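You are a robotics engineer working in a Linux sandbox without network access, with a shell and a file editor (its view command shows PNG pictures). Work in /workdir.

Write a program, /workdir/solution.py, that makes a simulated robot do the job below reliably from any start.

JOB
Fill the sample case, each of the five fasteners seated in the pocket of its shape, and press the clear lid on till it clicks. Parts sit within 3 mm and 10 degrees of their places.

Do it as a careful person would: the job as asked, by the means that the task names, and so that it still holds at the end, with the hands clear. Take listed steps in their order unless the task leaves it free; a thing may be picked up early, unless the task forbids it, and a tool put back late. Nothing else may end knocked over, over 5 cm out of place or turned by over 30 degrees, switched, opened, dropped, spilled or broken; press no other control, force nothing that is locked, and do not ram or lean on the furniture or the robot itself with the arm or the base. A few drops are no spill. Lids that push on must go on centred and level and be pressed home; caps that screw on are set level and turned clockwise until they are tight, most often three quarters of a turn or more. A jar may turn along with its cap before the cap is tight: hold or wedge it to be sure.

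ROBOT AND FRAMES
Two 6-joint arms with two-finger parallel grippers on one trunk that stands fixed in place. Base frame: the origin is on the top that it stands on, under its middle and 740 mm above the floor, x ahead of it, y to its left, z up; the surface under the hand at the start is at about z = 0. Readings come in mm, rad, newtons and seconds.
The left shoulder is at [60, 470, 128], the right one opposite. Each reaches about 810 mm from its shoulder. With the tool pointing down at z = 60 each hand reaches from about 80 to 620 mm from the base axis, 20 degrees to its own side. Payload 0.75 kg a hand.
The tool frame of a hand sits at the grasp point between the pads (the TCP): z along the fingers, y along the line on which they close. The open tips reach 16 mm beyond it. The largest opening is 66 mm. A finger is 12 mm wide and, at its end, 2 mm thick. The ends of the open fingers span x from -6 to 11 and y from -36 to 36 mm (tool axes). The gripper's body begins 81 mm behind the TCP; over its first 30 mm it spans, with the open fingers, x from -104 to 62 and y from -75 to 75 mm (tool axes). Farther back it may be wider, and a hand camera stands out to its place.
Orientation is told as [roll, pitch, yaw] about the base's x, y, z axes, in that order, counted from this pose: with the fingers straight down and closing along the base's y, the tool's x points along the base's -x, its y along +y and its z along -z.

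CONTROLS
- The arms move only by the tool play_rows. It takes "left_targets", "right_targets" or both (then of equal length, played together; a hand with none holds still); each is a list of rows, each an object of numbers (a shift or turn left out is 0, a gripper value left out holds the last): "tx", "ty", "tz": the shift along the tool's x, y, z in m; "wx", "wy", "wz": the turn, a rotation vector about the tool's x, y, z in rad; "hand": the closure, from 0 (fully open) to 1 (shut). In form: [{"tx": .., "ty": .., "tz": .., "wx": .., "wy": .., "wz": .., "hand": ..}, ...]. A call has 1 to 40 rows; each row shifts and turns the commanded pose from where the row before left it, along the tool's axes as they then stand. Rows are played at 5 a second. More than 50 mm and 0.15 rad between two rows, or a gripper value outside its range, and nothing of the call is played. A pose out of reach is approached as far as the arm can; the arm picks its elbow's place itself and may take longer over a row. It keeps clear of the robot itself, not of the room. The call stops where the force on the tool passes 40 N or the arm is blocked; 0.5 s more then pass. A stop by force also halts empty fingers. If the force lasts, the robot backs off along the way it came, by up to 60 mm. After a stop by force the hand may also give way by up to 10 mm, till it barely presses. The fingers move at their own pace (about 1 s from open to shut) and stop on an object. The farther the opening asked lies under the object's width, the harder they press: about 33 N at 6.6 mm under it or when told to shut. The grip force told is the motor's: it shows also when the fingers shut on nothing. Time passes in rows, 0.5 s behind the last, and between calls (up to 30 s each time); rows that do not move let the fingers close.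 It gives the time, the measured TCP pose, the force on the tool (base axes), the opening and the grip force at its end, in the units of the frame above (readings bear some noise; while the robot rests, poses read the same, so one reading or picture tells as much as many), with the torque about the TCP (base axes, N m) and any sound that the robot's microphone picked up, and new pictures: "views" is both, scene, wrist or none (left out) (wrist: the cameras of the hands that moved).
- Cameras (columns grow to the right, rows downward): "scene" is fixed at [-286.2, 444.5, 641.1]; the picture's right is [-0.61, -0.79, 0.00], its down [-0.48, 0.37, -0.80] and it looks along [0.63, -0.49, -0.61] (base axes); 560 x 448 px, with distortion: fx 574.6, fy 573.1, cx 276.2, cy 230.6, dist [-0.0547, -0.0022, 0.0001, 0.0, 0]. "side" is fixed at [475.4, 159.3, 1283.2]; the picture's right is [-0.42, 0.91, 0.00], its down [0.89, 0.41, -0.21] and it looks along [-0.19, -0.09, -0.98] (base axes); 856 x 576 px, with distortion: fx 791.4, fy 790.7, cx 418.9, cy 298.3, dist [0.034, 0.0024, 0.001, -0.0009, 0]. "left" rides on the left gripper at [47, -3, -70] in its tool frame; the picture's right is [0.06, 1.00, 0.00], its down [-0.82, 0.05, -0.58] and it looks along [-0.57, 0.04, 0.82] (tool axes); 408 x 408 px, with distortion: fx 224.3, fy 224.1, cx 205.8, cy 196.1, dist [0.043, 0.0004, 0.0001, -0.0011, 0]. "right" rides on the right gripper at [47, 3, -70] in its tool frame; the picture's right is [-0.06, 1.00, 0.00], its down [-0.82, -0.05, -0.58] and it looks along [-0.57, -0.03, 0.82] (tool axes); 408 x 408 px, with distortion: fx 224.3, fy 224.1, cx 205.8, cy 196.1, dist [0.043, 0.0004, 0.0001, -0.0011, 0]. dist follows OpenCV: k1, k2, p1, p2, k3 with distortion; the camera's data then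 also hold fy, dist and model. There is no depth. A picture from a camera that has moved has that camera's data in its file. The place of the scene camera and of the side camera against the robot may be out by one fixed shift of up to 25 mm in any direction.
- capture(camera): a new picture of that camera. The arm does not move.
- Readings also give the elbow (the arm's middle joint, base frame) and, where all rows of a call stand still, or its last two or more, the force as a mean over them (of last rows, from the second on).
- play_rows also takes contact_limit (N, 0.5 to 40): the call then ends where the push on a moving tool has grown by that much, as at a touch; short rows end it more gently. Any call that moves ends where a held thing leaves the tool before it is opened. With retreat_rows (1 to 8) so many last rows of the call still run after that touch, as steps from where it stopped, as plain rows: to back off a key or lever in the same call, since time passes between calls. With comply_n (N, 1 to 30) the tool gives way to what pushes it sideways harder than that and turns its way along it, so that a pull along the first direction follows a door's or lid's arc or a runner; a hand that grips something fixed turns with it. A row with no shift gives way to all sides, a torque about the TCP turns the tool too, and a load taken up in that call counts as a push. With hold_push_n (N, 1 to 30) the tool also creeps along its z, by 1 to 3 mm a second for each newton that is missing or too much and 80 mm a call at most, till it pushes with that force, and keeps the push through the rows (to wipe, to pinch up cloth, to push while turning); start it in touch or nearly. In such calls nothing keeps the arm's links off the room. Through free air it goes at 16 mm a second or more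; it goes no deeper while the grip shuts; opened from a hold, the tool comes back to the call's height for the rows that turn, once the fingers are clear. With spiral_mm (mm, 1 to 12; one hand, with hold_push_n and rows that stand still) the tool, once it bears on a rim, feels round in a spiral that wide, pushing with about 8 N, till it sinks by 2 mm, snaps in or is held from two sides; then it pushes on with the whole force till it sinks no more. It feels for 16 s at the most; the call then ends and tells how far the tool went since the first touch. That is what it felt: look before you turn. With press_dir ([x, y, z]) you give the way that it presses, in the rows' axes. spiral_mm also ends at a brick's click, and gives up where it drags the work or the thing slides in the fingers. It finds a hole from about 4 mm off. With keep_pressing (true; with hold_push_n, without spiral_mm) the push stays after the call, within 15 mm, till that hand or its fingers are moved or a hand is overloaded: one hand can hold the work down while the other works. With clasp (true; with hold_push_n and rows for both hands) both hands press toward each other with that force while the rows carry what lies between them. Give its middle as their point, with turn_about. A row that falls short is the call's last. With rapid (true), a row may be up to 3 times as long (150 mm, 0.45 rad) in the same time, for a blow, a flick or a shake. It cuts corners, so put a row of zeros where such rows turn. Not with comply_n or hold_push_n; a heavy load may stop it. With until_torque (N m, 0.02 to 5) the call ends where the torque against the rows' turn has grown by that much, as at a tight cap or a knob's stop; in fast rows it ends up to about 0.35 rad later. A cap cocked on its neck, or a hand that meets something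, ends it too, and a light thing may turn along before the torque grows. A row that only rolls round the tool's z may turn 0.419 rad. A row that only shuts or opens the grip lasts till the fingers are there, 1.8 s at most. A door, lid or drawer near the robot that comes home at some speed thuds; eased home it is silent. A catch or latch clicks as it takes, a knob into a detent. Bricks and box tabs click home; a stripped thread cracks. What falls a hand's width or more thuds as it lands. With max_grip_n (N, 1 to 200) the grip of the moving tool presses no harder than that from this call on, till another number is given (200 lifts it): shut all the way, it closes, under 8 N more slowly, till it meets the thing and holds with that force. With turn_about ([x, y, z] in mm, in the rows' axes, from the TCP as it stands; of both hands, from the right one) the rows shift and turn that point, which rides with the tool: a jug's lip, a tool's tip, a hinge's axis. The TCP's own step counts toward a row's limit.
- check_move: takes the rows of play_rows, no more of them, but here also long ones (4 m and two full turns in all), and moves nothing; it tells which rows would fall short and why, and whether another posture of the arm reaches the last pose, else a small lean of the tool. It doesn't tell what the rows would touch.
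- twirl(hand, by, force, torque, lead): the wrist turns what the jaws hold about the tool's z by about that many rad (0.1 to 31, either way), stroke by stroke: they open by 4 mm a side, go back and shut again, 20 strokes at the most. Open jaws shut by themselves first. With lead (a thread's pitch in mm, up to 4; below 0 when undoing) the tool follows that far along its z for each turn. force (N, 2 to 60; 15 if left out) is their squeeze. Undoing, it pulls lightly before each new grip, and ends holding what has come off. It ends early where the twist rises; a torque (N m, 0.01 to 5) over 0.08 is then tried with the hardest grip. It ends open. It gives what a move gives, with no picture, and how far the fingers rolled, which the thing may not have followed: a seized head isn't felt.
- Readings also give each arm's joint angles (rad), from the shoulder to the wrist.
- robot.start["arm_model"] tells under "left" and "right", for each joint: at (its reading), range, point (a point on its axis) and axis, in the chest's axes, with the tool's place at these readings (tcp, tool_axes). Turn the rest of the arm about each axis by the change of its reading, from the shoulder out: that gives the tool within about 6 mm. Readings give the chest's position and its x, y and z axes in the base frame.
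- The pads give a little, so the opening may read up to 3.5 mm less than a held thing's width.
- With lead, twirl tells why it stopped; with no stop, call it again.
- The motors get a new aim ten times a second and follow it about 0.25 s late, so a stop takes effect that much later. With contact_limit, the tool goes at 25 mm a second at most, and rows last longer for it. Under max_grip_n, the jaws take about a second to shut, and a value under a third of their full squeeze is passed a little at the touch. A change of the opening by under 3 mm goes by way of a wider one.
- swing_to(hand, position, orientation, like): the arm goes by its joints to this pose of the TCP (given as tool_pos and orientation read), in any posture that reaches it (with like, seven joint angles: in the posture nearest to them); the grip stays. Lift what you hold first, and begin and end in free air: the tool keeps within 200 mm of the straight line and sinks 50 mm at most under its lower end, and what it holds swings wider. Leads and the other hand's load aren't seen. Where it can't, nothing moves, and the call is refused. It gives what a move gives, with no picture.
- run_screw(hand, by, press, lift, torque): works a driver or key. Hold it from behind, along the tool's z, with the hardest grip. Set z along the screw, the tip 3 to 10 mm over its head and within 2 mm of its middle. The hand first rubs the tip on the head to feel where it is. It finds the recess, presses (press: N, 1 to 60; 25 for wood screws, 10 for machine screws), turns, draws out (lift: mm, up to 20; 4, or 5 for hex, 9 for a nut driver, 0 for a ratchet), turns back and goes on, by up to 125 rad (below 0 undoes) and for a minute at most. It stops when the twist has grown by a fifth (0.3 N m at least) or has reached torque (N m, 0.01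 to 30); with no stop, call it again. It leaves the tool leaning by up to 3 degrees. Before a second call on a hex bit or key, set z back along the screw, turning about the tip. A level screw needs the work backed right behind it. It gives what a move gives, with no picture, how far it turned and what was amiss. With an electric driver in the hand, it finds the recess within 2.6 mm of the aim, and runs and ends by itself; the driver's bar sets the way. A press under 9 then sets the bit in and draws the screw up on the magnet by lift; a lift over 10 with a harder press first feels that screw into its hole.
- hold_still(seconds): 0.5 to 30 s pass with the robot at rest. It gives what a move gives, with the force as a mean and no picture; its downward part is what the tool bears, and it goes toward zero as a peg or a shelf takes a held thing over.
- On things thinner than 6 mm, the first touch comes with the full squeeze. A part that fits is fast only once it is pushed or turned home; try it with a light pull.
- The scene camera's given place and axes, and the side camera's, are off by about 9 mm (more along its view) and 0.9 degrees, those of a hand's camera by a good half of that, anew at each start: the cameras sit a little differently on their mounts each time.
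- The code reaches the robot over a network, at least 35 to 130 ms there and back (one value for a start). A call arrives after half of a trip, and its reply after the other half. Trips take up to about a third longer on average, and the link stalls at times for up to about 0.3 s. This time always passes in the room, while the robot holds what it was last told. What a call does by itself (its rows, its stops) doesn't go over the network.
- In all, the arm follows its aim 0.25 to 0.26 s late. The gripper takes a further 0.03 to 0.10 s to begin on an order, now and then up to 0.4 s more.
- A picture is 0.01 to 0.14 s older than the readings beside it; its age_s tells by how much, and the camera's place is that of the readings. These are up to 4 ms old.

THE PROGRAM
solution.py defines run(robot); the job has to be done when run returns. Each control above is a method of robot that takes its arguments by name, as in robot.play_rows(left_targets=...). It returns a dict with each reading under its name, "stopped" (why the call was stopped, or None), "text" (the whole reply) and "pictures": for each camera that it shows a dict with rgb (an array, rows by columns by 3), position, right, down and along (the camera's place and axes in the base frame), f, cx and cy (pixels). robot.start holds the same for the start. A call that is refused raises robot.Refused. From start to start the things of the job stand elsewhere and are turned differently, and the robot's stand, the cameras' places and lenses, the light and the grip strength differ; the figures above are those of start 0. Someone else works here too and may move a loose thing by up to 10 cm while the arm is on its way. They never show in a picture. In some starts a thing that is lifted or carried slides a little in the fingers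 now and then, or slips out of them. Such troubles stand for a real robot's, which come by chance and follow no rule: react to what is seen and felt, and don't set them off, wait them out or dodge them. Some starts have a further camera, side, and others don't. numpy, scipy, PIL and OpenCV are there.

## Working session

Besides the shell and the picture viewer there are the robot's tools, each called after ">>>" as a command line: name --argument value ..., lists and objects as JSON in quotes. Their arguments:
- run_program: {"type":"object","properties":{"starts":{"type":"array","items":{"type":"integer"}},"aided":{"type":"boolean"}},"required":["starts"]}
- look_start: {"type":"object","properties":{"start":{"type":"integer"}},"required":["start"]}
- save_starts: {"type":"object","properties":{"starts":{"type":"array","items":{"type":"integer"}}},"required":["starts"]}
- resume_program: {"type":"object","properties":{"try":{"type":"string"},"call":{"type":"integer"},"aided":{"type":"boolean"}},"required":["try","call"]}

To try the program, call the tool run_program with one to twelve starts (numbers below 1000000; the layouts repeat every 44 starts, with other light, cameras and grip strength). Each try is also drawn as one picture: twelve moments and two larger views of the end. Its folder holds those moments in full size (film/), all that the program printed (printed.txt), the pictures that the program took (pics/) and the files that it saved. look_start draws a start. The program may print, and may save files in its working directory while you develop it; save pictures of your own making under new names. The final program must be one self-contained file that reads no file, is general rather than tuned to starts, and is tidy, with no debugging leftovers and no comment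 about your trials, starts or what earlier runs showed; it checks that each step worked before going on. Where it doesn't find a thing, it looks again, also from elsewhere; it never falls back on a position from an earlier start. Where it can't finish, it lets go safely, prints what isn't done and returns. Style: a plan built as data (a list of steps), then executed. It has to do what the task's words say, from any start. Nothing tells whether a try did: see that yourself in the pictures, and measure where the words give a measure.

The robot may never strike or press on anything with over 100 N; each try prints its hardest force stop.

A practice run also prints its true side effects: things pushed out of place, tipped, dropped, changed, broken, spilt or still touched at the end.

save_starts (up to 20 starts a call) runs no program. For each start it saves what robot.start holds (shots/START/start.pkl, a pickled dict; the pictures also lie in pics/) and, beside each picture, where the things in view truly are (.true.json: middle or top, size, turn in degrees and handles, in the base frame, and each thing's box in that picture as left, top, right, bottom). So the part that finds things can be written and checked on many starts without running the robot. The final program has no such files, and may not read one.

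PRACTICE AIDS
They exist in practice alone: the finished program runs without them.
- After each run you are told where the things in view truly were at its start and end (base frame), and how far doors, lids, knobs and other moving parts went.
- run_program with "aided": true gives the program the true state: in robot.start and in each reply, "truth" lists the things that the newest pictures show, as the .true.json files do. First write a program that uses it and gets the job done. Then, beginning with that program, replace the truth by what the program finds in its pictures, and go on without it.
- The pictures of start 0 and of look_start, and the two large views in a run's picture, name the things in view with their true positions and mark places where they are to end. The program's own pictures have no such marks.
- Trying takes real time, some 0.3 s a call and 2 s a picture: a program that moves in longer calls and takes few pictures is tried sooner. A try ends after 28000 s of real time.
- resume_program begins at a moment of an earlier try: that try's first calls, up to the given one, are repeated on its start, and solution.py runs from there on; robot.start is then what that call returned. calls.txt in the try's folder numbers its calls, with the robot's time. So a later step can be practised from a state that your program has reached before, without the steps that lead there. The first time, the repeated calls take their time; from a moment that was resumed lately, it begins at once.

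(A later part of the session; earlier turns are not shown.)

```bash
cd /workdir; cat src/m_grips.py src/j_room.py
```

```text
# ---------------------------------------------------------------- choosing how to take hold

# For each thing: the hand's turn against it, the width between the pads, and how much worse that hold is.
GRIPS = {
    "buckle": [(0, 31.8, 0.0), (180, 31.8, 0.0), (90, 49.8, 0.5), (270, 49.8, 0.5)],
    "cube": [(angle, 19.0, 0.0) for angle in range(0, 360, 90)],
    "two-hole": [(0, 19.9, 0.0), (180, 19.9, 0.0), (90, 35.8, 3.0), (270, 35.8, 3.0)],
    "ball": [(angle, 19.0, 0.0) for angle in range(0, 360, 30)],
    "wheel": [(90, 33.4, 0.0), (270, 33.4, 0.0)],
    "lid": [(0, 13.7, 0.0), (180, 13.7, 0.0)],
}
# The middles and widths of the case's bridges between two pockets.
BRIDGES = [((-62.0, -3.0), 25.1), ((62.0, 0.5), 31.0)]
TIP_LEVELS = {"case": POCKET_FLOOR + 2.0, "lid": LID_TOP + 3.0, "buckle": 6.2, "wheel": 6.7, "two-hole": 6.7, "cube": 7.5, "ball": 6.6}
LEANS = np.array([0, 10, -10, 20, -20, 30, -30, 38, 45]) * DEG
HOVER = 65.0


class Hold:
    """A way for an arm to hold a thing: the tool's pose in the thing's frame."""

    def __init__(self, name, arm, angle, width, lean, cost, middle=(0.0, 0.0)):
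        self.arm, self.width, self.cost = arm, width, cost
        self.opening = min(width + 17, FULL_OPENING)
        self.tips = TIP_LEVELS[name]
        height = self.tips + 4 * np.cos(lean) + 5 * abs(np.sin(lean))
        self.tool = shift(*middle, height) @ turn(z=angle * DEG) @ pose(DOWN) @ turn(y=-lean) @ shift(-PAD_X, 0, 4 - TIP_Z)


def places(name):
    """The poses in the case's frame at which a thing is home."""
    home = shift(z=PLATE_TOP) if name == "lid" else shift(*POCKETS[name][0], POCKET_FLOOR)
    return [home @ turn(z=yaw) for yaw in np.arange(0, 2 * np.pi - 0.01, PERIODS[name] or 30 * DEG)]


class Chooser:
    """Ranks the ways to bring a thing home, or to where it can be taken better."""

    def __init__(self, bench, name):
        self.bench, self.name, self.room = bench, name, bench.room
        self.prisms = self.room.prisms([name])
        self.beside_case = self.room.prisms([name, "case"] + list(bench.seated) * (name == "lid"))
        self.onward, known = {}, {}
        for arm in bench.arms:
            for angle, width, worse in GRIPS[name]:
                for lean in LEANS[LEANS >= 0] if name == "ball" else LEANS:
                    hold = Hold(name, arm, angle, width, lean, worse + (lean / (20 * DEG)) ** 2 + (arm.hand == "right"))
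                    kind = arm, lean, angle % (round(PERIODS[name] / DEG) or 1)
                    if kind not in known:
                        known[kind] = min((cost for cost, _ in self.homes(hold)), default=np.inf)
                    self.onward[hold] = known[kind]
        self.detour = min(hold.cost + cost for hold, cost in self.onward.items()) + 7.0

    def cost(self, hold, at):
        """What it costs to come straight down to a thing at this pose."""
        tool = at @ hold.tool
        cost = self.room.cost(hold.arm, tool, hold.opening, self.beside_case if raised(self.name, at) else self.prisms)
        return cost if cost == np.inf else max(cost, self.room.strain(hold.arm, hold.arm.solve(shift(z=HOVER + 5) @ tool)))

    def homes(self, hold):
        """The thing's places in the case for a hold, each with its cost; better where the camera faces the case."""
        costed = []
        for place in places(self.name):
            ahead = apply(place @ hold.tool, (-45.0, 0.0, 0.0))
            blind = (self.name != "lid") * max(outside(BLOCK, ahead) + 10, 0) / 40
            costed.append((self.cost(hold, self.bench.poses["case"] @ place) + blind, place))
        return ranked(costed)

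    def holds(self, at):
        """The holds on the thing where it lies, best first."""
        return ranked([(hold.cost + self.cost(hold, at) + min(onward, self.detour), hold) for hold, onward in self.onward.items()])

    def spots(self, hold):
        """Free poses on the table where a hold can leave the thing, best first for taking it home from there."""
        finishing = [other for _, other in ranked([(other.cost + cost, other) for other, cost in self.onward.items()])[:8]]
        area, costed = self.bench.area, []
        grid = np.stack(np.meshgrid(*(np.arange(a, b, 40.0) for a, b in zip(area.min(0), area.max(0)))), -1).reshape(-1, 2)
        for xy in grid[outside(area, grid) < 0]:
            for yaw in np.arange(0, 360, 30) * DEG:
                at = flat(*xy, yaw)
                cost = self.cost(hold, at) if self.room.gap(apply(at, HULLS[self.name]), self.prisms) > 15 else np.inf
                if cost < 12:
                    costed.append((cost + min((other.cost + self.onward[other] + self.cost(other, at) for other in finishing),
                                              default=0.0) + apart(at, hold.arm.tool) / 300, at))
        return ranked(costed)


# ---------------------------------------------------------------- room for the arms

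# The gripper behind its fingers: the rail, the stalk behind it, the camera and the wrist.
BODY = np.r_[box_points((-36, 30), (-75, 75), (-111, -81)), box_points((-104, -36), (-26, 26), (-140, -81)),
             box_points((30, 62), (-20, 20), (-90, -60)), box_points((-45, 45), (-45, 45), (-142, -111))]
ELBOW_ROOM = 122.0
TALL = 125.0


def finger_points(opening):
    return np.array([(x, side * (opening / 2 + y), TIP_Z - back)
                     for back in (0, 10, 22, 38, 60) for side in (-1, 1)
                     for x in (-1.1 - 0.37 * back, 8.7 + 0.2 * back) for y in (0.1 * back, 2.2 + 0.43 * back)])


class Room:
    """What stands about, as upright prisms, and how hard a pose is for an arm among them."""

    def __init__(self, world):
        self.world = world
        self.tall = []
        self.fixed = [(disc(48, 12), 95.0), (disc(24, 12), 2000.0)]
        for chain in world.chains.values():
            self.fixed += [(disc(98, 12) + chain.shoulder[:2], 14.0), (disc(60, 12) + chain.shoulder[:2], 175.0)]

    def prisms(self, without=()):
        out = self.fixed + [(outline, TALL) for outline in self.tall]
        for name, T in self.world.poses.items():
            for points in SOLIDS[name] if name not in without else ():
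                out.append((footprint(apply(T, points)), apply(T, points)[:, 2].max()))
        return out

    @staticmethod
    def gap(points, prisms):
        return min(np.maximum(outside(outline, points), points[:, 2] - top).min() for outline, top in prisms)

    def clearance(self, tool, opening, prisms, load=None):
        """The least gap between the hand, with the points of its load, and the prisms."""
        body = apply(tool, BODY)
        points = np.r_[body, apply(tool, finger_points(opening))]
        if load is not None:
            points = np.r_[points, apply(tool, load)]
        return min(self.gap(points, prisms), body[:, 2].min() - 12)

    @staticmethod
    def strain(arm, joints, spare=0.12):
        """What a posture costs; no end of it near a joint's limit or where a wall beside the robot might be met."""
        if joints is None:
            return np.inf
        chain = arm.chain
        margins = np.minimum(joints - chain.limits[:, 0], chain.limits[:, 1] - joints)
        frames = chain.frames(joints)
        tool = frames[-1] @ chain.tool
        stretch = np.linalg.norm(apply(tool, chain.wrist_in_tool) - chain.shoulder)
        upper_arm = apply(frames[1], chain.shoulder + [(-20, -45, 300), (-20, 45, 300)])
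        outward = np.abs(np.r_[upper_arm, apply(tool, BODY)][:, 1]).max() - abs(chain.shoulder[1])
        if margins.min() < spare or joints[4] < 2.5 * spare or stretch > 604 - 60 * spare or outward > ELBOW_ROOM + 6 - 50 * spare:
            return np.inf
        return (max(stretch - 510, 0) / 45) ** 2 + (max(0.4 - margins.min(), 0) / 0.3) ** 2 + (max(0.8 - joints[4], 0) / 0.4) ** 2

    def cost(self, arm, tool, opening, prisms, ample=12.0):
        strain = self.strain(arm, arm.solve(tool))
        if strain == np.inf:
            return strain
        gap = self.clearance(tool, opening, prisms)
        return np.inf if gap < 0.2 * ample else strain + (2.5 * max(1 - gap / ample, 0)) ** 2

    def route(self, arm, goal):
        """A path of joints to a pose: up, across above what is in the way, and down. None where there is none."""
        prisms = self.prisms([arm.load])
        load = None if arm.load is None else apply(arm.load_pose, HULLS[arm.load])
        start, opening = arm.tool, max(arm.opening, FULL_OPENING * (load is None))
        lows = [lowest(T, finger_points(opening) if load is None else load) for T in (start, goal)]
        for height in (68, 100, 150, 210):
            above = [shift(z=max(height - low, 0)) @ T for low, T in zip(lows, (start, goal))]
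            up, down = arm.line(start, above[0]), arm.line(above[1], goal)
            if up is None or down is None:
                continue
            for corners in self.ways_across(arm, up[-1], down[0]):
                across = self.kept_up(arm, corners, min(T[2, 3] for T in above))
                gaps = [self.clearance(arm.world.true_tool(arm.hand, q), opening, prisms, load) for q in across]
                if min(gaps) >= min(18.0, gaps[0] - 2, gaps[-1] - 2) and all(self.strain(arm, q, 0.02) < np.inf for q in across[1:]):
                    return np.r_[up, across[1:-1], down]
        return None

    @staticmethod
    def ways_across(arm, start, end):
        """The direct way, and ways round by an easy posture."""
        yield [start, end]
        for waist in ((start[0] + end[0]) / 2, 0.7):
            yield [start, np.array([waist, 0.1, 1.55, 0.0, 1.5, (start[5] + end[5]) / 2]), end]

    @staticmethod
    def kept_up(arm, corners, height):
        """A fine path through corners, raised where the tool would sink under a height."""
        path = [corners[0]]
        for a, b in zip(corners, corners[1:]):
            for q in np.linspace(a, b, 2 + int((np.abs(b - a) / (0.06, 0.08, 0.1, 0.2, 0.2, 0.25)).max()))[1:]:
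                tool = arm.world.true_tool(arm.hand, q)
                raised = arm.solve(shift(z=max(height - tool[2, 3], 0)) @ tool)
                path.append(q if raised is None or np.abs(raised - q).max() > 1 else raised)
```

```bash
cd /workdir; cat src/l_bench.py src/k_spot.py
```

```text
# ---------------------------------------------------------------- keeping track of the things

THINGS = ("case", "lid", *PARTS)
PERIODS = {"case": 2 * np.pi, "lid": np.pi, **{name: part.period for name, part in PARTS.items()}}
LEAST_SHARE = {"case": 0.5, "lid": 0.5, **dict.fromkeys(PARTS, 0.65)}
LOOK_FROM = {"case": 270.0, "lid": 260.0, **dict.fromkeys(PARTS, 190.0)}
# What each thing may come to lie on, within which outline, and how high.
SHELVES = {"lid": [("case", PLATE, CASE_TOP - 3), ("case", PLATE * (2.0, 2.6), CASE_TOP / 2)],
           **dict.fromkeys(PARTS, [("lid", LID, LID_TOP), ("case", BLOCK, CASE_TOP - 3)])}
# The angles from the fingers' direction at which a hand's camera looks down on a thing, or aslant at it.
STEEP, ASLANT = 14 * DEG, 48 * DEG
BALL_MIDDLE = shift(z=9.0)
ROLLS = [BALL_MIDDLE @ turn(*way) @ inv(BALL_MIDDLE) for way in [(0.0, 0.0), *disc(20 * DEG, 6), *disc(42 * DEG, 10)]]
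SURVEY = [(260, 330), (480, 240), (260, 30), (130, 230), (430, 420), (380, -120), (140, -120), (180, 460), (300, -330)]


def levelled(T, z):
    return flat(T[0, 3], T[1, 3], yaw_of(T), z)


def apart(A, B):
    return np.linalg.norm(A[:2, 3] - B[:2, 3])


def moved(A, B):
    return apart(A, B) > 25 or twist_between(A, B) > 15 * DEG


def ranked(costed):
    """The (cost, choice) pairs that can be done at all, cheapest first."""
    return sorted((pair for pair in costed if pair[0] < np.inf), key=lambda pair: pair[0])


class Bench:
    """The arms and the things on the table, as the hands' cameras tell of them."""

    def __init__(self, robot):
        self.world = World({hand: Chain(robot.start, hand) for hand in HANDS}, (*THINGS, "guess"))
        self.poses = self.world.poses
        self.room = Room(self.world)
        self.arms = [Arm(robot, hand, self.world) for hand in HANDS]
        self.seated = {}
        self.wide_shots, self.tuned, self.area = [], set(), None

    # ------------------------------------------------------------ getting about

    def make_way(self, arm):
        """Parks the other arm on its own side."""
        for other in self.arms:
            if other is not arm:
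                self.park(other)

    def park(self, arm):
        side = np.sign(arm.chain.shoulder[1])
        if arm.tool[1, 3] * side < 340 or arm.tool[2, 3] < 170:
            self.travel(arm, pose(DOWN, arm.chain.shoulder + (310, -50 * side, 110)))

    def travel(self, arm, goal, pace=42.0):
        path = self.room.route(arm, goal)
        if path is None:
            raise Trouble("no free way for the arm")
        arm.follow(path, pace, None if arm.load else FULL_OPENING)

    def viewpoints(self, arm, target, distance, slant, prisms):
        """Tool poses whose camera looks at a point, each with its cost."""
        heading, sight = np.arctan2(*(target - arm.chain.shoulder)[1::-1]), turn(y=-slant)[:3, 2]
        for yaw in np.arange(-150, 181, 30) * DEG:
            for lean in np.array([-15, 0, 15, 30, 45]) * DEG:
                rot = (turn(z=heading + yaw) @ pose(DOWN) @ turn(y=-lean))[:3, :3]
                tool = pose(rot, target - rot @ (inv(arm.mount)[:3, 3] + distance * sight))
                cost = self.room.cost(arm, tool, FULL_OPENING, prisms, 35.0)
                if cost < np.inf:
                    line = target - np.linspace(60, distance, 8)[:, None] * (rot @ sight)
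                    cost += 5 * (self.room.gap(line, prisms) < 12) + ((STEEP + lean) / (32 * DEG)) ** 2
                    yield cost + 0.3 * np.abs(arm.solve(tool) - arm.joints).max(), tool

    def look_at(self, xy, distance, arms=None, unlike=None, slant=STEEP):
        """Takes a picture of a place; with unlike, with the hand turned otherwise than in that pose."""
        target, prisms = np.r_[xy, 10.0], self.room.prisms()
        for away in (distance, distance + 90):
            options = [(cost + (arm is not self.arms[0]), (arm, tool)) for arm in arms or self.arms
                       for cost, tool in self.viewpoints(arm, target, away, slant, prisms)
                       if unlike is None or twist_between(unlike, tool) > 75 * DEG]
            for _, (arm, tool) in ranked(options)[:12]:
                path = self.room.route(arm, tool)
                if path is not None:
                    self.make_way(arm)
                    if arm.allows(path, FULL_OPENING):
                        arm.follow(path, 42.0, None if arm.load else FULL_OPENING)
                        return arm, arm.look()
        return None, None

    # ------------------------------------------------------------ reading pictures

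    def spot(self, name, shot, around, toppled):
        shelves = [(footprint(apply(self.poses[under], at_height(outline, 0.0))), height)
                   for under, outline, height in SHELVES.get(name, ()) if under in self.poses]
        return spot(name, shot, around, shelves, toppled)

    def sunk(self, T):
        """How much of an upright fastener at this pose the case hides."""
        on_case = tilt_of(T) < 45 * DEG and outside(BLOCK, (inv(self.poses["case"]) @ T)[:3, 3]) < 0
        return SUNK + POCKET_FLOOR - T[2, 3] if on_case else -1.0

    def fit(self, name, shot, guess, cov, start=None):
        """Fits a thing's pose in the camera's frame."""
        start = guess if start is None else start
        image = balanced(shot, flat(*(shot.pose @ start)[:2, 3]))
        if name == "case":
            chroma = np.ptp(cv2.GaussianBlur(image, (0, 0), 1.0), axis=2)
            covered = cv2.dilate((chroma > 0.16).astype(np.uint8), np.ones((7, 7)))
            filling = [filling_matcher(part, place, image) for part, place in self.seated.items() if part in PARTS]
            return fit_case(shot, guess, cov, start, [part for part in POCKETS if part not in self.seated], covered, filling)
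        match = lid_matcher(shot) if name == "lid" else part_matcher(PARTS[name], image, self.sunk(shot.pose @ start))
        return fit_pose([(shot, match)], guess, cov, (8, 5, 3, 2), start)

    def fit_rolled(self, shots, near):
        """Fits the ball, which may have rolled any way from a pose, to pictures in turn; gives the fit to the last."""
        fits = []
        for roll in ROLLS:
            T, cov, score = near @ roll, spread(1.5, (12.0, 12.0, 1.0), BALL_MIDDLE), 0.0
            for shot in shots:
                fit = self.fit("ball", shot, inv(shot.pose) @ T, cov)
                T, cov, score = shot.pose @ fit.T, fit.cov + spread(1.0, 0.3), score + fit.share / len(shots)
            fits.append((score - 0.06 * tilt_of(inv(near) @ T), fit))
        return max(fits, key=lambda item: item[0])[1]

    def expect(self, name, arm, shot):
        return self.world.expect(name, arm.hand, shot.joints, arm.mount)

    def learn(self, expected, fit):
        self.world.learn(expected, fit)
        for name, place in self.seated.items():
            self.poses[name] = self.poses["case"] @ place

    def track(self, name, arm, shot, start=None):
        """Refines the pose of a thing that shows where it is expected."""
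        expected = self.expect(name, arm, shot)
        fit = self.fit(name, shot, *expected[:2], start)
        if fit.share >= LEAST_SHARE[name] and fit.good >= 15:
            self.learn(expected, fit)
            return True
        return False

    def observe(self, name, arm, shot, within=np.inf):
        """Finds a thing in a picture, within some way of its last place, and takes in its pose."""
        fits, last = [], self.poses[name]
        for _, T in self.spot(name, shot, last, True):
            if apart(T, last) < within:
                self.world.put("guess", aligned(T, last, PERIODS[name]), 6.0, 8.0)
                fit = self.fit(name, shot, *self.expect("guess", arm, shot)[:2])
                standing = stands(self.poses.pop("guess"))
                fits.append((fit.share * min(fit.good, 30) * (1.0 if standing else 0.9), fit, standing))
        _, fit, standing = max(fits, key=lambda item: item[0], default=(0, None, False))
        if fit is None or fit.share < LEAST_SHARE[name]:
            return False
        guess, cov, _ = self.expect(name, arm, shot)
        off = to_vector(inv(guess) @ fit.T)
        if standing != stands(last) or twist_between(guess, fit.T) > 12 * DEG or off @ np.linalg.solve(cov + fit.cov, off) > 30:
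            self.world.put(name, levelled(shot.pose @ fit.T, 0.0) if standing else shot.pose @ fit.T)
        return self.track(name, arm, shot, fit.T)

    def follow_up(self, name, arm, shot):
        """Sees a thing in a picture, where it is expected or elsewhere."""
        return self.track(name, arm, shot) or self.observe(name, arm, shot)

    def see_neighbours(self, name, arm, shot):
        """Takes note of loose things near this one that have been moved."""
        for other in [other for other in self.poses if other != name and other not in self.seated]:
            if apart(self.poses[other], self.poses[name]) < (160 if other in PARTS and name in PARTS else 260):
                self.observe(other, arm, shot, 130.0)

    # ------------------------------------------------------------ searching

    def sweep(self, names, places):
        """Takes wide pictures of one stretch of the table after another; gives what each shows of these things."""
        for xy in places:
            arm, shot = self.look_at(xy, 380.0)
            if shot is not None:
                self.wide_shots.append((arm, shot))
                yield {name: distinct(self.spot(name, shot, flat(*xy), False), 0.0, 60.0, np.inf)[:2] for name in names}

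    def survey(self):
        best = {}
        for count, sightings in enumerate(self.sweep(THINGS, SURVEY), 1):
            for name, found in sightings.items():
                if found and found[0][0] < best.get(name, np.inf):
                    best[name] = found[0][0]
                    self.world.put(name, found[0][1], 30.0, 40.0)
            if count >= 3 and len(best) == len(THINGS):
                break
        if "case" not in best:
            raise Trouble("the case is nowhere to be seen")
        self.tune(self.arms[0])
        for name in THINGS[1:]:
            with suppress(Trouble):
                self.find(name)
        corners = np.concatenate([apply(T, HULLS[name]) for name, T in self.poses.items()])
        self.area = footprint(corners)

    def map_tall_things(self):
        for arm, shot in self.wide_shots:
            shot.pose = self.world.true_tool(arm.hand, shot.joints) @ inv(arm.mount)
        self.room.tall = tall_things([shot for _, shot in self.wide_shots])

    def look_for(self, name, arms=None, unlike=None):
        arm, shot = self.look_at(self.poses[name][:2, 3], LOOK_FROM[name], arms, unlike)
        return (arm, shot) if shot is not None and self.observe(name, arm, shot) else None

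    def find(self, name, arms=None):
        """Sees a thing from near by, where it was last or anywhere else; gives the arm that saw it and its picture."""
        seen = name in self.poses and self.look_for(name, arms)
        if seen:
            return seen
        last = self.poses.get(name)
        for sightings in self.sweep([name], SURVEY if last is None else [last[:2, 3], *SURVEY]):
            for _, T in sightings[name]:
                self.world.put(name, T, 30.0, 40.0)
                seen = self.look_for(name)
                if seen:
                    return seen
                if last is not None:
                    self.world.put(name, last, 30.0, 40.0)
        raise Trouble(f"the {name} is nowhere to be seen")

    def see_lean(self):
        """The ball's pose, from two looks aslant, in which its knob stands out and shows how it leans."""
        near, shots, unlike = self.poses["ball"], [], None
        for _ in range(2):
            arm, shot = self.look_at(near[:2, 3], 200.0, self.tuned, unlike, ASLANT)
            if shot is not None:
                shots.append(shot)
                unlike = arm.tool
        fit = self.fit_rolled(shots, near) if shots else None
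        if fit is None or fit.share < LEAST_SHARE["ball"]:
            raise Trouble("it doesn't show how the ball leans")
        return shots[-1].pose @ fit.T

    def tune(self, arm):
        """Learns what an arm's readings are out by from the case, seen from different sides."""
        for unlike in (False, True):
            if not self.look_for("case", [arm], arm.tool if unlike else None):
                self.find("case")
        self.tuned.add(arm)
        self.map_tall_things()


# ---------------------------------------------------------------- spotting things in a whole picture

CARDBOARD = np.array([165.0, 128.0, 91.0])
WAYS = disc(1.0, 32)
WORKPLACE = oblong(360.0, 430.0, 1.0) + (300.0, 170.0)


def aligned(T, like, period):
    """Of the poses that look the same, the one that is turned most nearly like another."""
    off = yaw_of(inv(T) @ like) if tilt_of(T) < 45 * DEG else 0.0
    return T @ turn(z=off - wrap(off, period) if period else off)


def hue_mask(image, colour, share=0.48):
    """The pixels that have about a colour's hue and at least a share of its saturation."""
    smooth = cv2.GaussianBlur(image, (0, 0), 0.7)
    chroma = np.linalg.norm(smooth - smooth.mean(2, keepdims=True), axis=2)
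    saturation = np.linalg.norm(colour - colour.mean()) / colour.mean()
    return (tint(smooth, colour) > np.cos(11 * DEG) * chroma) & (chroma > share * saturation * smooth.mean(2) + 0.03)


def blobs(mask, least):
    """The convex hulls of a mask's patches of at least so many pixels."""
    contours, _ = cv2.findContours(mask.astype(np.uint8), cv2.RETR_EXTERNAL, cv2.CHAIN_APPROX_SIMPLE)
    return [cv2.convexHull(c)[:, 0].astype(float) for c in contours if cv2.contourArea(c) >= least]


def extents(pixels):
    return (pixels @ WAYS.T).max(0)


def poses_filling(part, rest, shot, hull):
    """Slides and turns a resting part till it fills a blob; gives poses, with the outlines' misfit as a share of its size."""
    wanted, middle, corners = extents(hull) + 0.5, hull.mean(0), apply(rest, part.corners)
    height = corners[:, 2].mean()
    place = shot.on_plane(middle, height)[0]
    for yaw in np.arange(0, 2 * np.pi if tilt_of(rest) else max(part.period, 0.1), 7.5 * DEG):
        T = flat(place[0], place[1], yaw)
        for _ in range(2):
            gap = wanted - extents(shot.project(apply(inv(shot.pose) @ T, corners)))
            slide = 2 * gap @ WAYS / len(WAYS)
            T = shift(*np.diff(shot.on_plane([middle, middle + slide], height), axis=0)[0]) @ T
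        left = gap - WAYS @ slide
        yield np.hypot(left.std(), 0.5 * left.mean()) / (wanted.mean() + 3), T @ rest


def spot_part(part, shot, masks, shelves, rest):
    """Poses at which a resting part would fill a blob, on the table or on a shelf (outline, height), each with its misfit."""
    found = []
    for hull in [hull for mask in masks for hull in blobs(mask & ~shot.hidden, 12)]:
        place = shot.on_plane(hull.mean(0), part.corners[:, 2].mean())[0]
        radius = extents(hull).mean() * apply(inv(shot.pose), place)[2] / shot.focal[0]
        if 0.55 < 2 * radius / part.size.mean() < 2.0 and outside(WORKPLACE, place) < 0:
            floors = [top for outline, top in shelves if outside(outline, shot.on_plane(hull.mean(0), top)[0]) < 10]
            for floor in [0.0, *floors]:
                poses = sorted(poses_filling(part, shift(z=floor) @ rest, shot, hull), key=lambda item: item[0])
                found += [item for item in poses if item[0] < min(2 * poses[0][0] + 0.02, 0.2)]
    return found


def distinct(found, period, gap=8.0, twist=20 * DEG):
    """The best few of some poses with misfits, leaving out those much like a better one."""
    out = []
    for misfit, T in sorted(found, key=lambda item: item[0]):
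        if len(out) < 6 and all(np.linalg.norm((T - U)[:3, 3]) > gap or twist_between(aligned(T, U, period), U) > twist
                                for _, U in out):
            out.append((misfit, T))
    return out


def spot(name, shot, around, shelves, toppled):
    """Poses in the base frame that a thing might have in a picture, each with its misfit, the likeliest first."""
    if name == "case":
        T, score = search_case(shot, flat(*around[:2, 3]), (260, 260), np.arange(0, 360, 6) * DEG, 4.0)
        found = [search_case(shot, T @ turn(z=flip), (8, 8), np.arange(-4, 4.1, 1.0) * DEG) for flip in (0, np.pi)]
        return distinct([(0.15 * (1 - score), T) for T, score in found if score > 0.2 and outside(WORKPLACE, T[:2, 3]) < 0], 2 * np.pi)
    image = balanced(shot, flat(*around[:2, 3]))
    part, light = PARTS.get(name, HANDLE), cv2.GaussianBlur(image.max(2), (0, 0), 0.7)
    if name == "lid":
        masks = [light < level for level in (0.6, 0.54, 0.48, 0.42, 0.35)]
    else:
        plain, bleached = hue_mask(image, part.colour), hue_mask(image, np.minimum(1.3 * part.colour, 215), 0.24)
        masks = [plain, plain | bleached & (light > 0.85)]
    rests = part.rests if toppled else part.rests[:1]
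    return [item for rest in rests for item in distinct(spot_part(part, shot, masks, shelves, rest), part.period)]


def tall_things(shots):
    """Outlines on the table that hold the cartons: the places that no picture shows to be free of them."""
    step = 10.0
    grid = np.stack(np.meshgrid(np.arange(0, 900, step), np.arange(-700, 700, step)), -1)
    covered, free = np.zeros((2,) + grid.shape[:2], bool)
    for shot in shots:
        mask = hue_mask(balanced(shot, flat(*shot.pose[:2, 3])), CARDBOARD) & ~shot.hidden
        filled = np.zeros(mask.shape, np.uint8)
        for hull in blobs(cv2.morphologyEx(mask.astype(np.uint8), cv2.MORPH_OPEN, np.ones((3, 3))), 900):
            cv2.fillConvexPoly(filled, hull.astype(np.int32), 1)
        pixels = shot.project(apply(inv(shot.pose), at_height(grid, 0.0)))
        seen, brown = shot.shows(pixels, 3), sample(cv2.dilate(filled, np.ones((5, 5))), pixels) > 0
        covered |= seen & brown
        free |= seen & ~brown & (sample(shot.grey, pixels) > 0.45 * np.median(shot.grey[~shot.hidden]))
    return [grid[0, 0] + step * hull for hull in blobs(ndimage.binary_dilation(covered & ~free), 35)]
```

```bash
cd /workdir; cat src/i_arm.py src/g_kin.py src/h_world.py
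```

```text
# ---------------------------------------------------------------- moving an arm

FULL_OPENING = 66.0
BORNE = 9.0


class Trouble(Exception):
    """A step didn't come off."""


def between(A, B, share):
    """The pose so far along the straight way from A to B."""
    step = to_vector(inv(A) @ B)
    return A @ from_vector(share * step)


class Arm:
    """One arm, its camera, and what it holds.

    Its joints stick: each follows its aim only once that has crossed a dead band.
    """

    def __init__(self, robot, hand, world):
        self.robot, self.hand, self.world, self.chain = robot, hand, world, world.chains[hand]
        self.heard_click = False
        self.read(robot.start)
        self.aim, self.taken_up = self.joints, np.zeros(6)
        self.first_shot = Shot(robot.start["pictures"][hand])
        self.mount = inv(self.first_shot.pose) @ tool_reading(robot.start, hand)
        self.mount_share = 0.0
        self.load = self.load_pose = self.hold = None
        self.load_known = False

    def read(self, reply):
        self.reply = reply
        self.opening, self.force = reply[self.hand + "_opening"], np.array(reply[self.hand + "_ft_force"])
        self.joints = self.chain.inverse(tool_reading(reply, self.hand))
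        self.heard_click |= any(sound in str(reply.get("heard")) for sound in ("snap", "click"))

    @property
    def tool(self):
        return self.world.true_tool(self.hand, self.joints)

    def radius(self, T):
        return np.linalg.norm(T[:2, 3] - self.chain.shoulder[:2])

    def solve(self, tool):
        return self.world.joints_for(self.hand, tool)

    def dead_band(self):
        """Half of each joint's dead band; the shoulder's grows with the weight that it bears."""
        return np.array([2.5, 2.0 + 0.018 * self.radius(self.chain.forward(self.joints)), 7.0, 3.5, 4.0, 3.5]) / 1000

    def line(self, start, end):
        """Joints along the straight way between two tool poses; None where it leaves the arm's reach."""
        count = 2 + int(np.linalg.norm(end[:3, 3] - start[:3, 3]) / 15)
        path = [self.solve(between(start, end, share)) for share in np.linspace(0, 1, count)]
        return None if any(q is None for q in path) else np.array(path)

    def paced(self, path, pace):
        """Aims along a path, so spaced that the tool goes at most pace mm in a row."""
        fine = np.concatenate([np.linspace(a, b, 4, endpoint=False) for a, b in zip(path, path[1:])] + [path[-1:]])
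        poses = [self.chain.forward(q) for q in fine]
        steps = np.array([to_vector(inv(a) @ b) for a, b in zip(poses, poses[1:])])
        turns = np.maximum(np.linalg.norm(steps[:, 3:], axis=1), np.abs(np.diff(fine, axis=0)).max(1))
        effort = np.r_[0, np.cumsum(np.maximum(np.linalg.norm(steps[:, :3], axis=1) / pace, turns / 0.135) + 1e-9)]
        marks = np.linspace(0, effort[-1], int(np.ceil(effort[-1])) + 1)[1:]
        return np.array([np.interp(marks, effort, column) for column in fine.T]).T

    def rows(self, aims):
        poses = [self.chain.forward(q) for q in [self.aim, *aims]]
        steps = [to_vector(inv(a) @ b) / (1000, 1000, 1000, 1, 1, 1) for a, b in zip(poses, poses[1:])]
        return [dict(zip(("tx", "ty", "tz", "wx", "wy", "wz"), step.tolist())) for step in steps]

    def send(self, aims, opening=None, **options):
        """Plays joint aims, one a row."""
        for first in range(0, len(aims), 40):
            rows = self.rows(aims[first:first + 40])
            if opening is not None:
                rows[0]["hand"] = float(np.clip(1 - opening / FULL_OPENING, 0, 1))
            try:
                self.read(self.robot.play_rows(**{self.hand + "_targets": rows}, **options))
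            except self.robot.Refused as refusal:
                raise Trouble(refusal)
            band = self.dead_band()
            for aim in aims[first:first + 40]:
                self.aim, self.taken_up = aim, np.clip(self.taken_up + aim - self.aim, -band, band)
            if self.reply["stopped"] or np.abs(self.aim - self.joints).max() > 0.15:
                self.aim, self.taken_up = self.joints, np.zeros(6)
            if self.reply["stopped"]:
                raise Trouble(self.reply["stopped"])

    def allows(self, path, opening):
        """Whether the robot finds a path in reach and clear of itself."""
        rows = self.rows(path[np.unique(np.linspace(1, len(path) - 1, 30).astype(int))])
        rows[0]["hand"] = 1 - opening / FULL_OPENING
        try:
            return "fall short" not in self.robot.check_move(**{self.hand + "_targets": rows})["text"]
        except self.robot.Refused:
            return False

    def follow(self, path, pace, opening=None):
        """Goes along a path of joints through free air."""
        band = self.dead_band()
        self.send(self.paced(np.r_[[self.aim], path[1:] - (0, 0.5 * band[1], 0, 0, 0, 0)], pace), opening)

    def move(self, goal, pace=12.0, opening=None):
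        """Goes straight from where the tool is to a pose, taking up each joint's dead band first."""
        path = self.line(self.tool, goal)
        if path is None:
            raise Trouble("the pose is out of reach")
        change = path[-1] - path[0]
        slack = np.where(np.abs(change) > 0.0008, np.sign(change) * self.dead_band() - self.taken_up, 0.0)
        self.send(self.paced(path - path[0] + self.aim + slack, pace), opening)

    def miss(self, goal, point):
        """How far a point of the hand is from where it would be at a pose, and the hand's turn about the vertical."""
        return np.r_[apply(self.tool, point) - apply(goal, point), yaw_of(self.tool @ inv(goal))]

    def slopes(self, point):
        """The shift of a point of the hand, and the hand's turn, for a turn of each joint."""
        slopes = self.chain.jacobian(self.joints + self.world.errors[self.hand][:6])
        slopes[:3] += np.cross(slopes[3:].T, self.tool[:3, :3] @ point).T
        return slopes

    def step(self, change, rows=1):
        self.send([self.aim + change * (row + 1) / rows for row in range(rows)])

    def sink(self, point, drop):
        self.step(np.linalg.solve(self.slopes(point), (0, 0, -drop, 0, 0, 0)), int(np.ceil(abs(drop) / 1.5)))

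    def lower(self, goal, point):
        """Goes straight down in short steps to the height of a pose, or till something bears the hand."""
        for _ in range(16):
            height = self.miss(goal, point)[2]
            if height < 0.6 or self.force[2] > BORNE:
                return
            self.sink(point, np.clip(0.6 * height, 0.8, 6.0))

    def trim(self, goal, point, beside, twist):
        """A step of the wrist, whose joints stick least, toward the plumb line of a pose. False if none was needed."""
        miss, slopes = self.miss(goal, point)[[0, 1, 3]], self.slopes(point)[[0, 1, 5], 3:]
        change = -np.linalg.solve(slopes, miss)
        astray = np.r_[np.abs(change[:2]) * np.linalg.norm(slopes[:2, :2], axis=0) > beside, abs(miss[2]) > twist]
        if astray.any():
            way = np.sign(change)
            slack = np.maximum(0.4 * self.dead_band()[3:] - way * self.taken_up[3:], 0)
            self.step(np.r_[0, 0, 0, np.where(astray, np.clip(0.65 * change, -0.012, 0.012) + way * slack, 0)])
        return astray.any()

    def feel_round(self, point, radius):
        """Leads a point of the hand once round a small circle, by the wrist."""
        slopes = self.slopes(point)[[0, 1, 5], 3:]
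        circle = at_height(np.r_[disc(radius, 8), [(radius, 0), (0, 0)]], 0.0)
        self.send([self.aim + np.r_[0, 0, 0, np.linalg.solve(slopes, aside)] for aside in circle])

    def ease_in(self, goal, point, twist):
        """Sinks to a pose: at first only while it is on the plumb line, and feeling for the way in where it is borne."""
        trims, radii = 0, [1.6, 2.2, 2.8]
        for _ in range(50):
            height, slack = self.miss(goal, point)[2], 1 + 0.1 * trims
            if height < 0.3 or self.force[2] > BORNE and (height < 1.0 or not radii):
                return
            if self.force[2] > BORNE:
                self.feel_round(point, radii.pop(0))
            elif height > 2.5 and self.trim(goal, point, 0.35 * slack, twist * slack):
                trims += 1
            else:
                self.sink(point, 1.2)
                trims //= 2

    def ease_off(self, point):
        """Takes the hand's weight off what it touches."""
        for _ in range(12):
            if self.force[2] < 0:
                return
            self.sink(point, -np.clip(0.4 * self.force[2], 1.5, 4.5))

    def set_fingers(self, opening):
        self.send([self.aim] * 2, opening)
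        for _ in range(3):
            before = self.opening
            self.send([self.aim])
            if abs(self.opening - before) < 0.3:
                break

    def look(self):
        self.send([self.aim], views="wrist")
        shot = Shot(self.reply["pictures"][self.hand])
        if self.mount_share < 0.8 and self.load is None:
            first = self.first_shot, self.robot.start[self.hand + "_opening"]
            fit = calibrate_mount([first, (shot, self.opening)], self.mount)
            if fit.share > self.mount_share:
                self.mount, self.mount_share = fit.T, fit.share
        shot.joints, shot.pose = self.joints, self.tool @ inv(self.mount)
        shot.hidden = finger_mask(shot, self.mount, self.opening)
        return shot


# ---------------------------------------------------------------- the arms' kinematics

JOINTS = [0, 1, 3, 4, 5, 6]


def tool_reading(reply, hand):
    return pose(Rotation.from_euler("xyz", reply[hand + "_orientation"]).as_matrix() @ DOWN, reply[hand + "_tool_pos"])


class Chain:
    """Waist, shoulder, elbow and a wrist whose three axes meet, laid out with all joints at zero."""

    def __init__(self, start, hand):
        model = start["arm_model"][hand]
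        self.limits = np.array(model["range"])[JOINTS]
        self.axes = unit(np.array(model["axis"])[JOINTS])
        self.points = np.array(model["point"])[JOINTS] + np.subtract(start[hand + "_tool_pos"], model["tcp"])
        self.tool = tool_reading(start, hand)
        frames = self.frames(-np.array(model["at"])[JOINTS])
        self.axes = np.array([f[:3, :3] @ a for f, a in zip(frames, self.axes)])
        self.points = np.array([apply(f, p) for f, p in zip(frames, self.points)])
        self.tool = frames[-1] @ self.tool
        self.shoulder = self.points[1]
        self.wrist_in_tool = apply(inv(self.tool), self.points[4])

    def frames(self, q):
        out, T = [], np.eye(4)
        for axis, point, angle in zip(self.axes, self.points, q):
            rot = rotation(axis * angle)
            T = T @ pose(rot, point - rot @ point)
            out.append(T)
        return out

    def forward(self, q):
        return self.frames(q)[-1] @ self.tool

    def jacobian(self, q):
        """The tool's shift and turn (base axes) for a turn of each joint."""
        frames = self.frames(q)
        axes = np.array([f[:3, :3] @ a for f, a in zip(frames, self.axes)])
        points = np.array([apply(f, p) for f, p in zip(frames, self.points)])
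        return np.r_[np.cross(axes, (frames[-1] @ self.tool)[:3, 3] - points).T, axes.T]

    def inverse(self, T):
        """The joints for a tool pose, elbow up and wrist bent down; None where the arm is too short."""
        upper, fore = self.points[2] - self.shoulder, self.points[4] - self.points[2]
        reach = apply(T, self.wrist_in_tool) - self.shoulder
        a, b, c = np.linalg.norm([upper, fore, reach], axis=1)
        if not abs(a - b) + 1 < c < a + b - 0.01:
            return None
        rise = np.arcsin(reach[2] / c)
        upper_rise = rise + np.arccos((a * a + c * c - b * b) / (2 * a * c))
        fore_rise = rise - np.arccos((b * b + c * c - a * a) / (2 * b * c))
        ahead = np.cross(self.axes[1], (0, 0, 1))
        q = np.zeros(6)
        q[0] = self.axes[0, 2] * wrap(np.arctan2(reach[1], reach[0]) - np.arctan2(ahead[1], ahead[0]))
        q[1] = np.arctan2(upper[2], upper @ ahead) - upper_rise
        q[2] = wrap(np.arctan2(fore[2], fore @ ahead) - fore_rise - q[1])
        basis = np.array([self.axes[3], self.axes[4], np.cross(self.axes[3], self.axes[4])])
        m = basis @ self.frames(q[:3])[-1][:3, :3].T @ T[:3, :3] @ self.tool[:3, :3].T @ basis.T
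        q[3] = np.arctan2(m[1, 0], -m[2, 0])
        q[4] = np.arccos(np.clip(m[0, 0], -1, 1))
        q[5] = np.arctan2(m[0, 1], m[0, 2]) * np.sign(self.axes[5] @ self.axes[3])
        return q


# ---------------------------------------------------------------- where the hands and the things truly are

class World:
    """A Kalman filter over what each arm's readings are out by, and over the poses of the things on the table.

    An arm's errors are an offset of each joint, a small motion of its tool and one of its foot.
    """

    def __init__(self, chains, things):
        self.chains = chains
        self.slots = {hand: slice(18 * i, 18 * i + 18) for i, hand in enumerate(HANDS)}
        self.slots.update({name: slice(36 + 6 * i, 42 + 6 * i) for i, name in enumerate(things)})
        arm = np.r_[np.array([1.0, 0.5, 0.5, 2.5, 1.5, 2.0]) * DEG, 0.5, 0.3, 0.7, np.full(3, 0.2 * DEG),
                    1.0, 1.0, 2.0, np.full(3, 0.15 * DEG)]
        self.errors = {hand: np.zeros(18) for hand in HANDS}
        self.cov = np.diag(np.r_[arm, arm, np.ones(6 * len(things))] ** 2)
        self.poses = {}

    def true_tool(self, hand, joints, errors=None):
        errors = self.errors[hand] if errors is None else errors
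        chain = self.chains[hand]
        foot = shift(*chain.shoulder) @ from_vector(errors[12:]) @ shift(*-chain.shoulder)
        return foot @ chain.forward(joints + errors[:6]) @ from_vector(errors[6:12])

    def joints_for(self, hand, tool):
        """The joint readings at which the tool truly has this pose."""
        errors, chain = self.errors[hand], self.chains[hand]
        foot = shift(*chain.shoulder) @ from_vector(errors[12:]) @ shift(*-chain.shoulder)
        joints = chain.inverse(inv(foot) @ tool @ inv(from_vector(errors[6:12])))
        return None if joints is None else joints - errors[:6]

    def put(self, name, T, slide=15.0, twist=10.0):
        """Sets a thing down at a pose, with so much doubt (mm, degrees); unless it stands, its height and tilt are in doubt too."""
        slot, (rise, tilt) = self.slots[name], (0.2, 0.1) if stands(T) else (4.0, 10.0)
        self.poses[name] = T
        self.cov[slot, :] = self.cov[:, slot] = 0
        self.cov[slot, slot] = spread((slide, slide, rise), (tilt, tilt, twist), pose(T[:3, :3].T))

    def loosen(self, name, slide, twist):
        """Allows for a thing having been nudged."""
        self.cov[self.slots[name], self.slots[name]] += spread((slide, slide, 0.0), (0.0, 0.0, twist))

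    def expect(self, name, hand, joints, mount):
        """The thing's pose as the hand's camera should see it, its covariance, and how it hangs on the state."""
        def seen(errors):
            return mount @ inv(self.true_tool(hand, joints, errors)) @ self.poses[name]

        guess = seen(self.errors[hand])
        slopes = np.zeros((6, len(self.cov)))
        slopes[:, self.slots[name]] = np.eye(6)
        slopes[:, self.slots[hand]] = np.array([to_vector(inv(guess) @ seen(self.errors[hand] + step)) / 1e-5
                                                for step in 1e-5 * np.eye(18)]).T
        return guess, slopes @ self.cov @ slopes.T + spread(0.3, 0.12, inv(guess)), slopes

    def learn(self, expected, fit):
        guess, cov, slopes = expected
        gain = self.cov @ slopes.T @ np.linalg.inv(cov)
        change = gain @ to_vector(inv(guess) @ fit.T)
        self.cov = self.cov - gain @ (cov - fit.cov) @ gain.T
        for hand in HANDS:
            self.errors[hand] = self.errors[hand] + change[self.slots[hand]]
        for name, T in self.poses.items():
            self.poses[name] = T @ from_vector(change[self.slots[name]])
```

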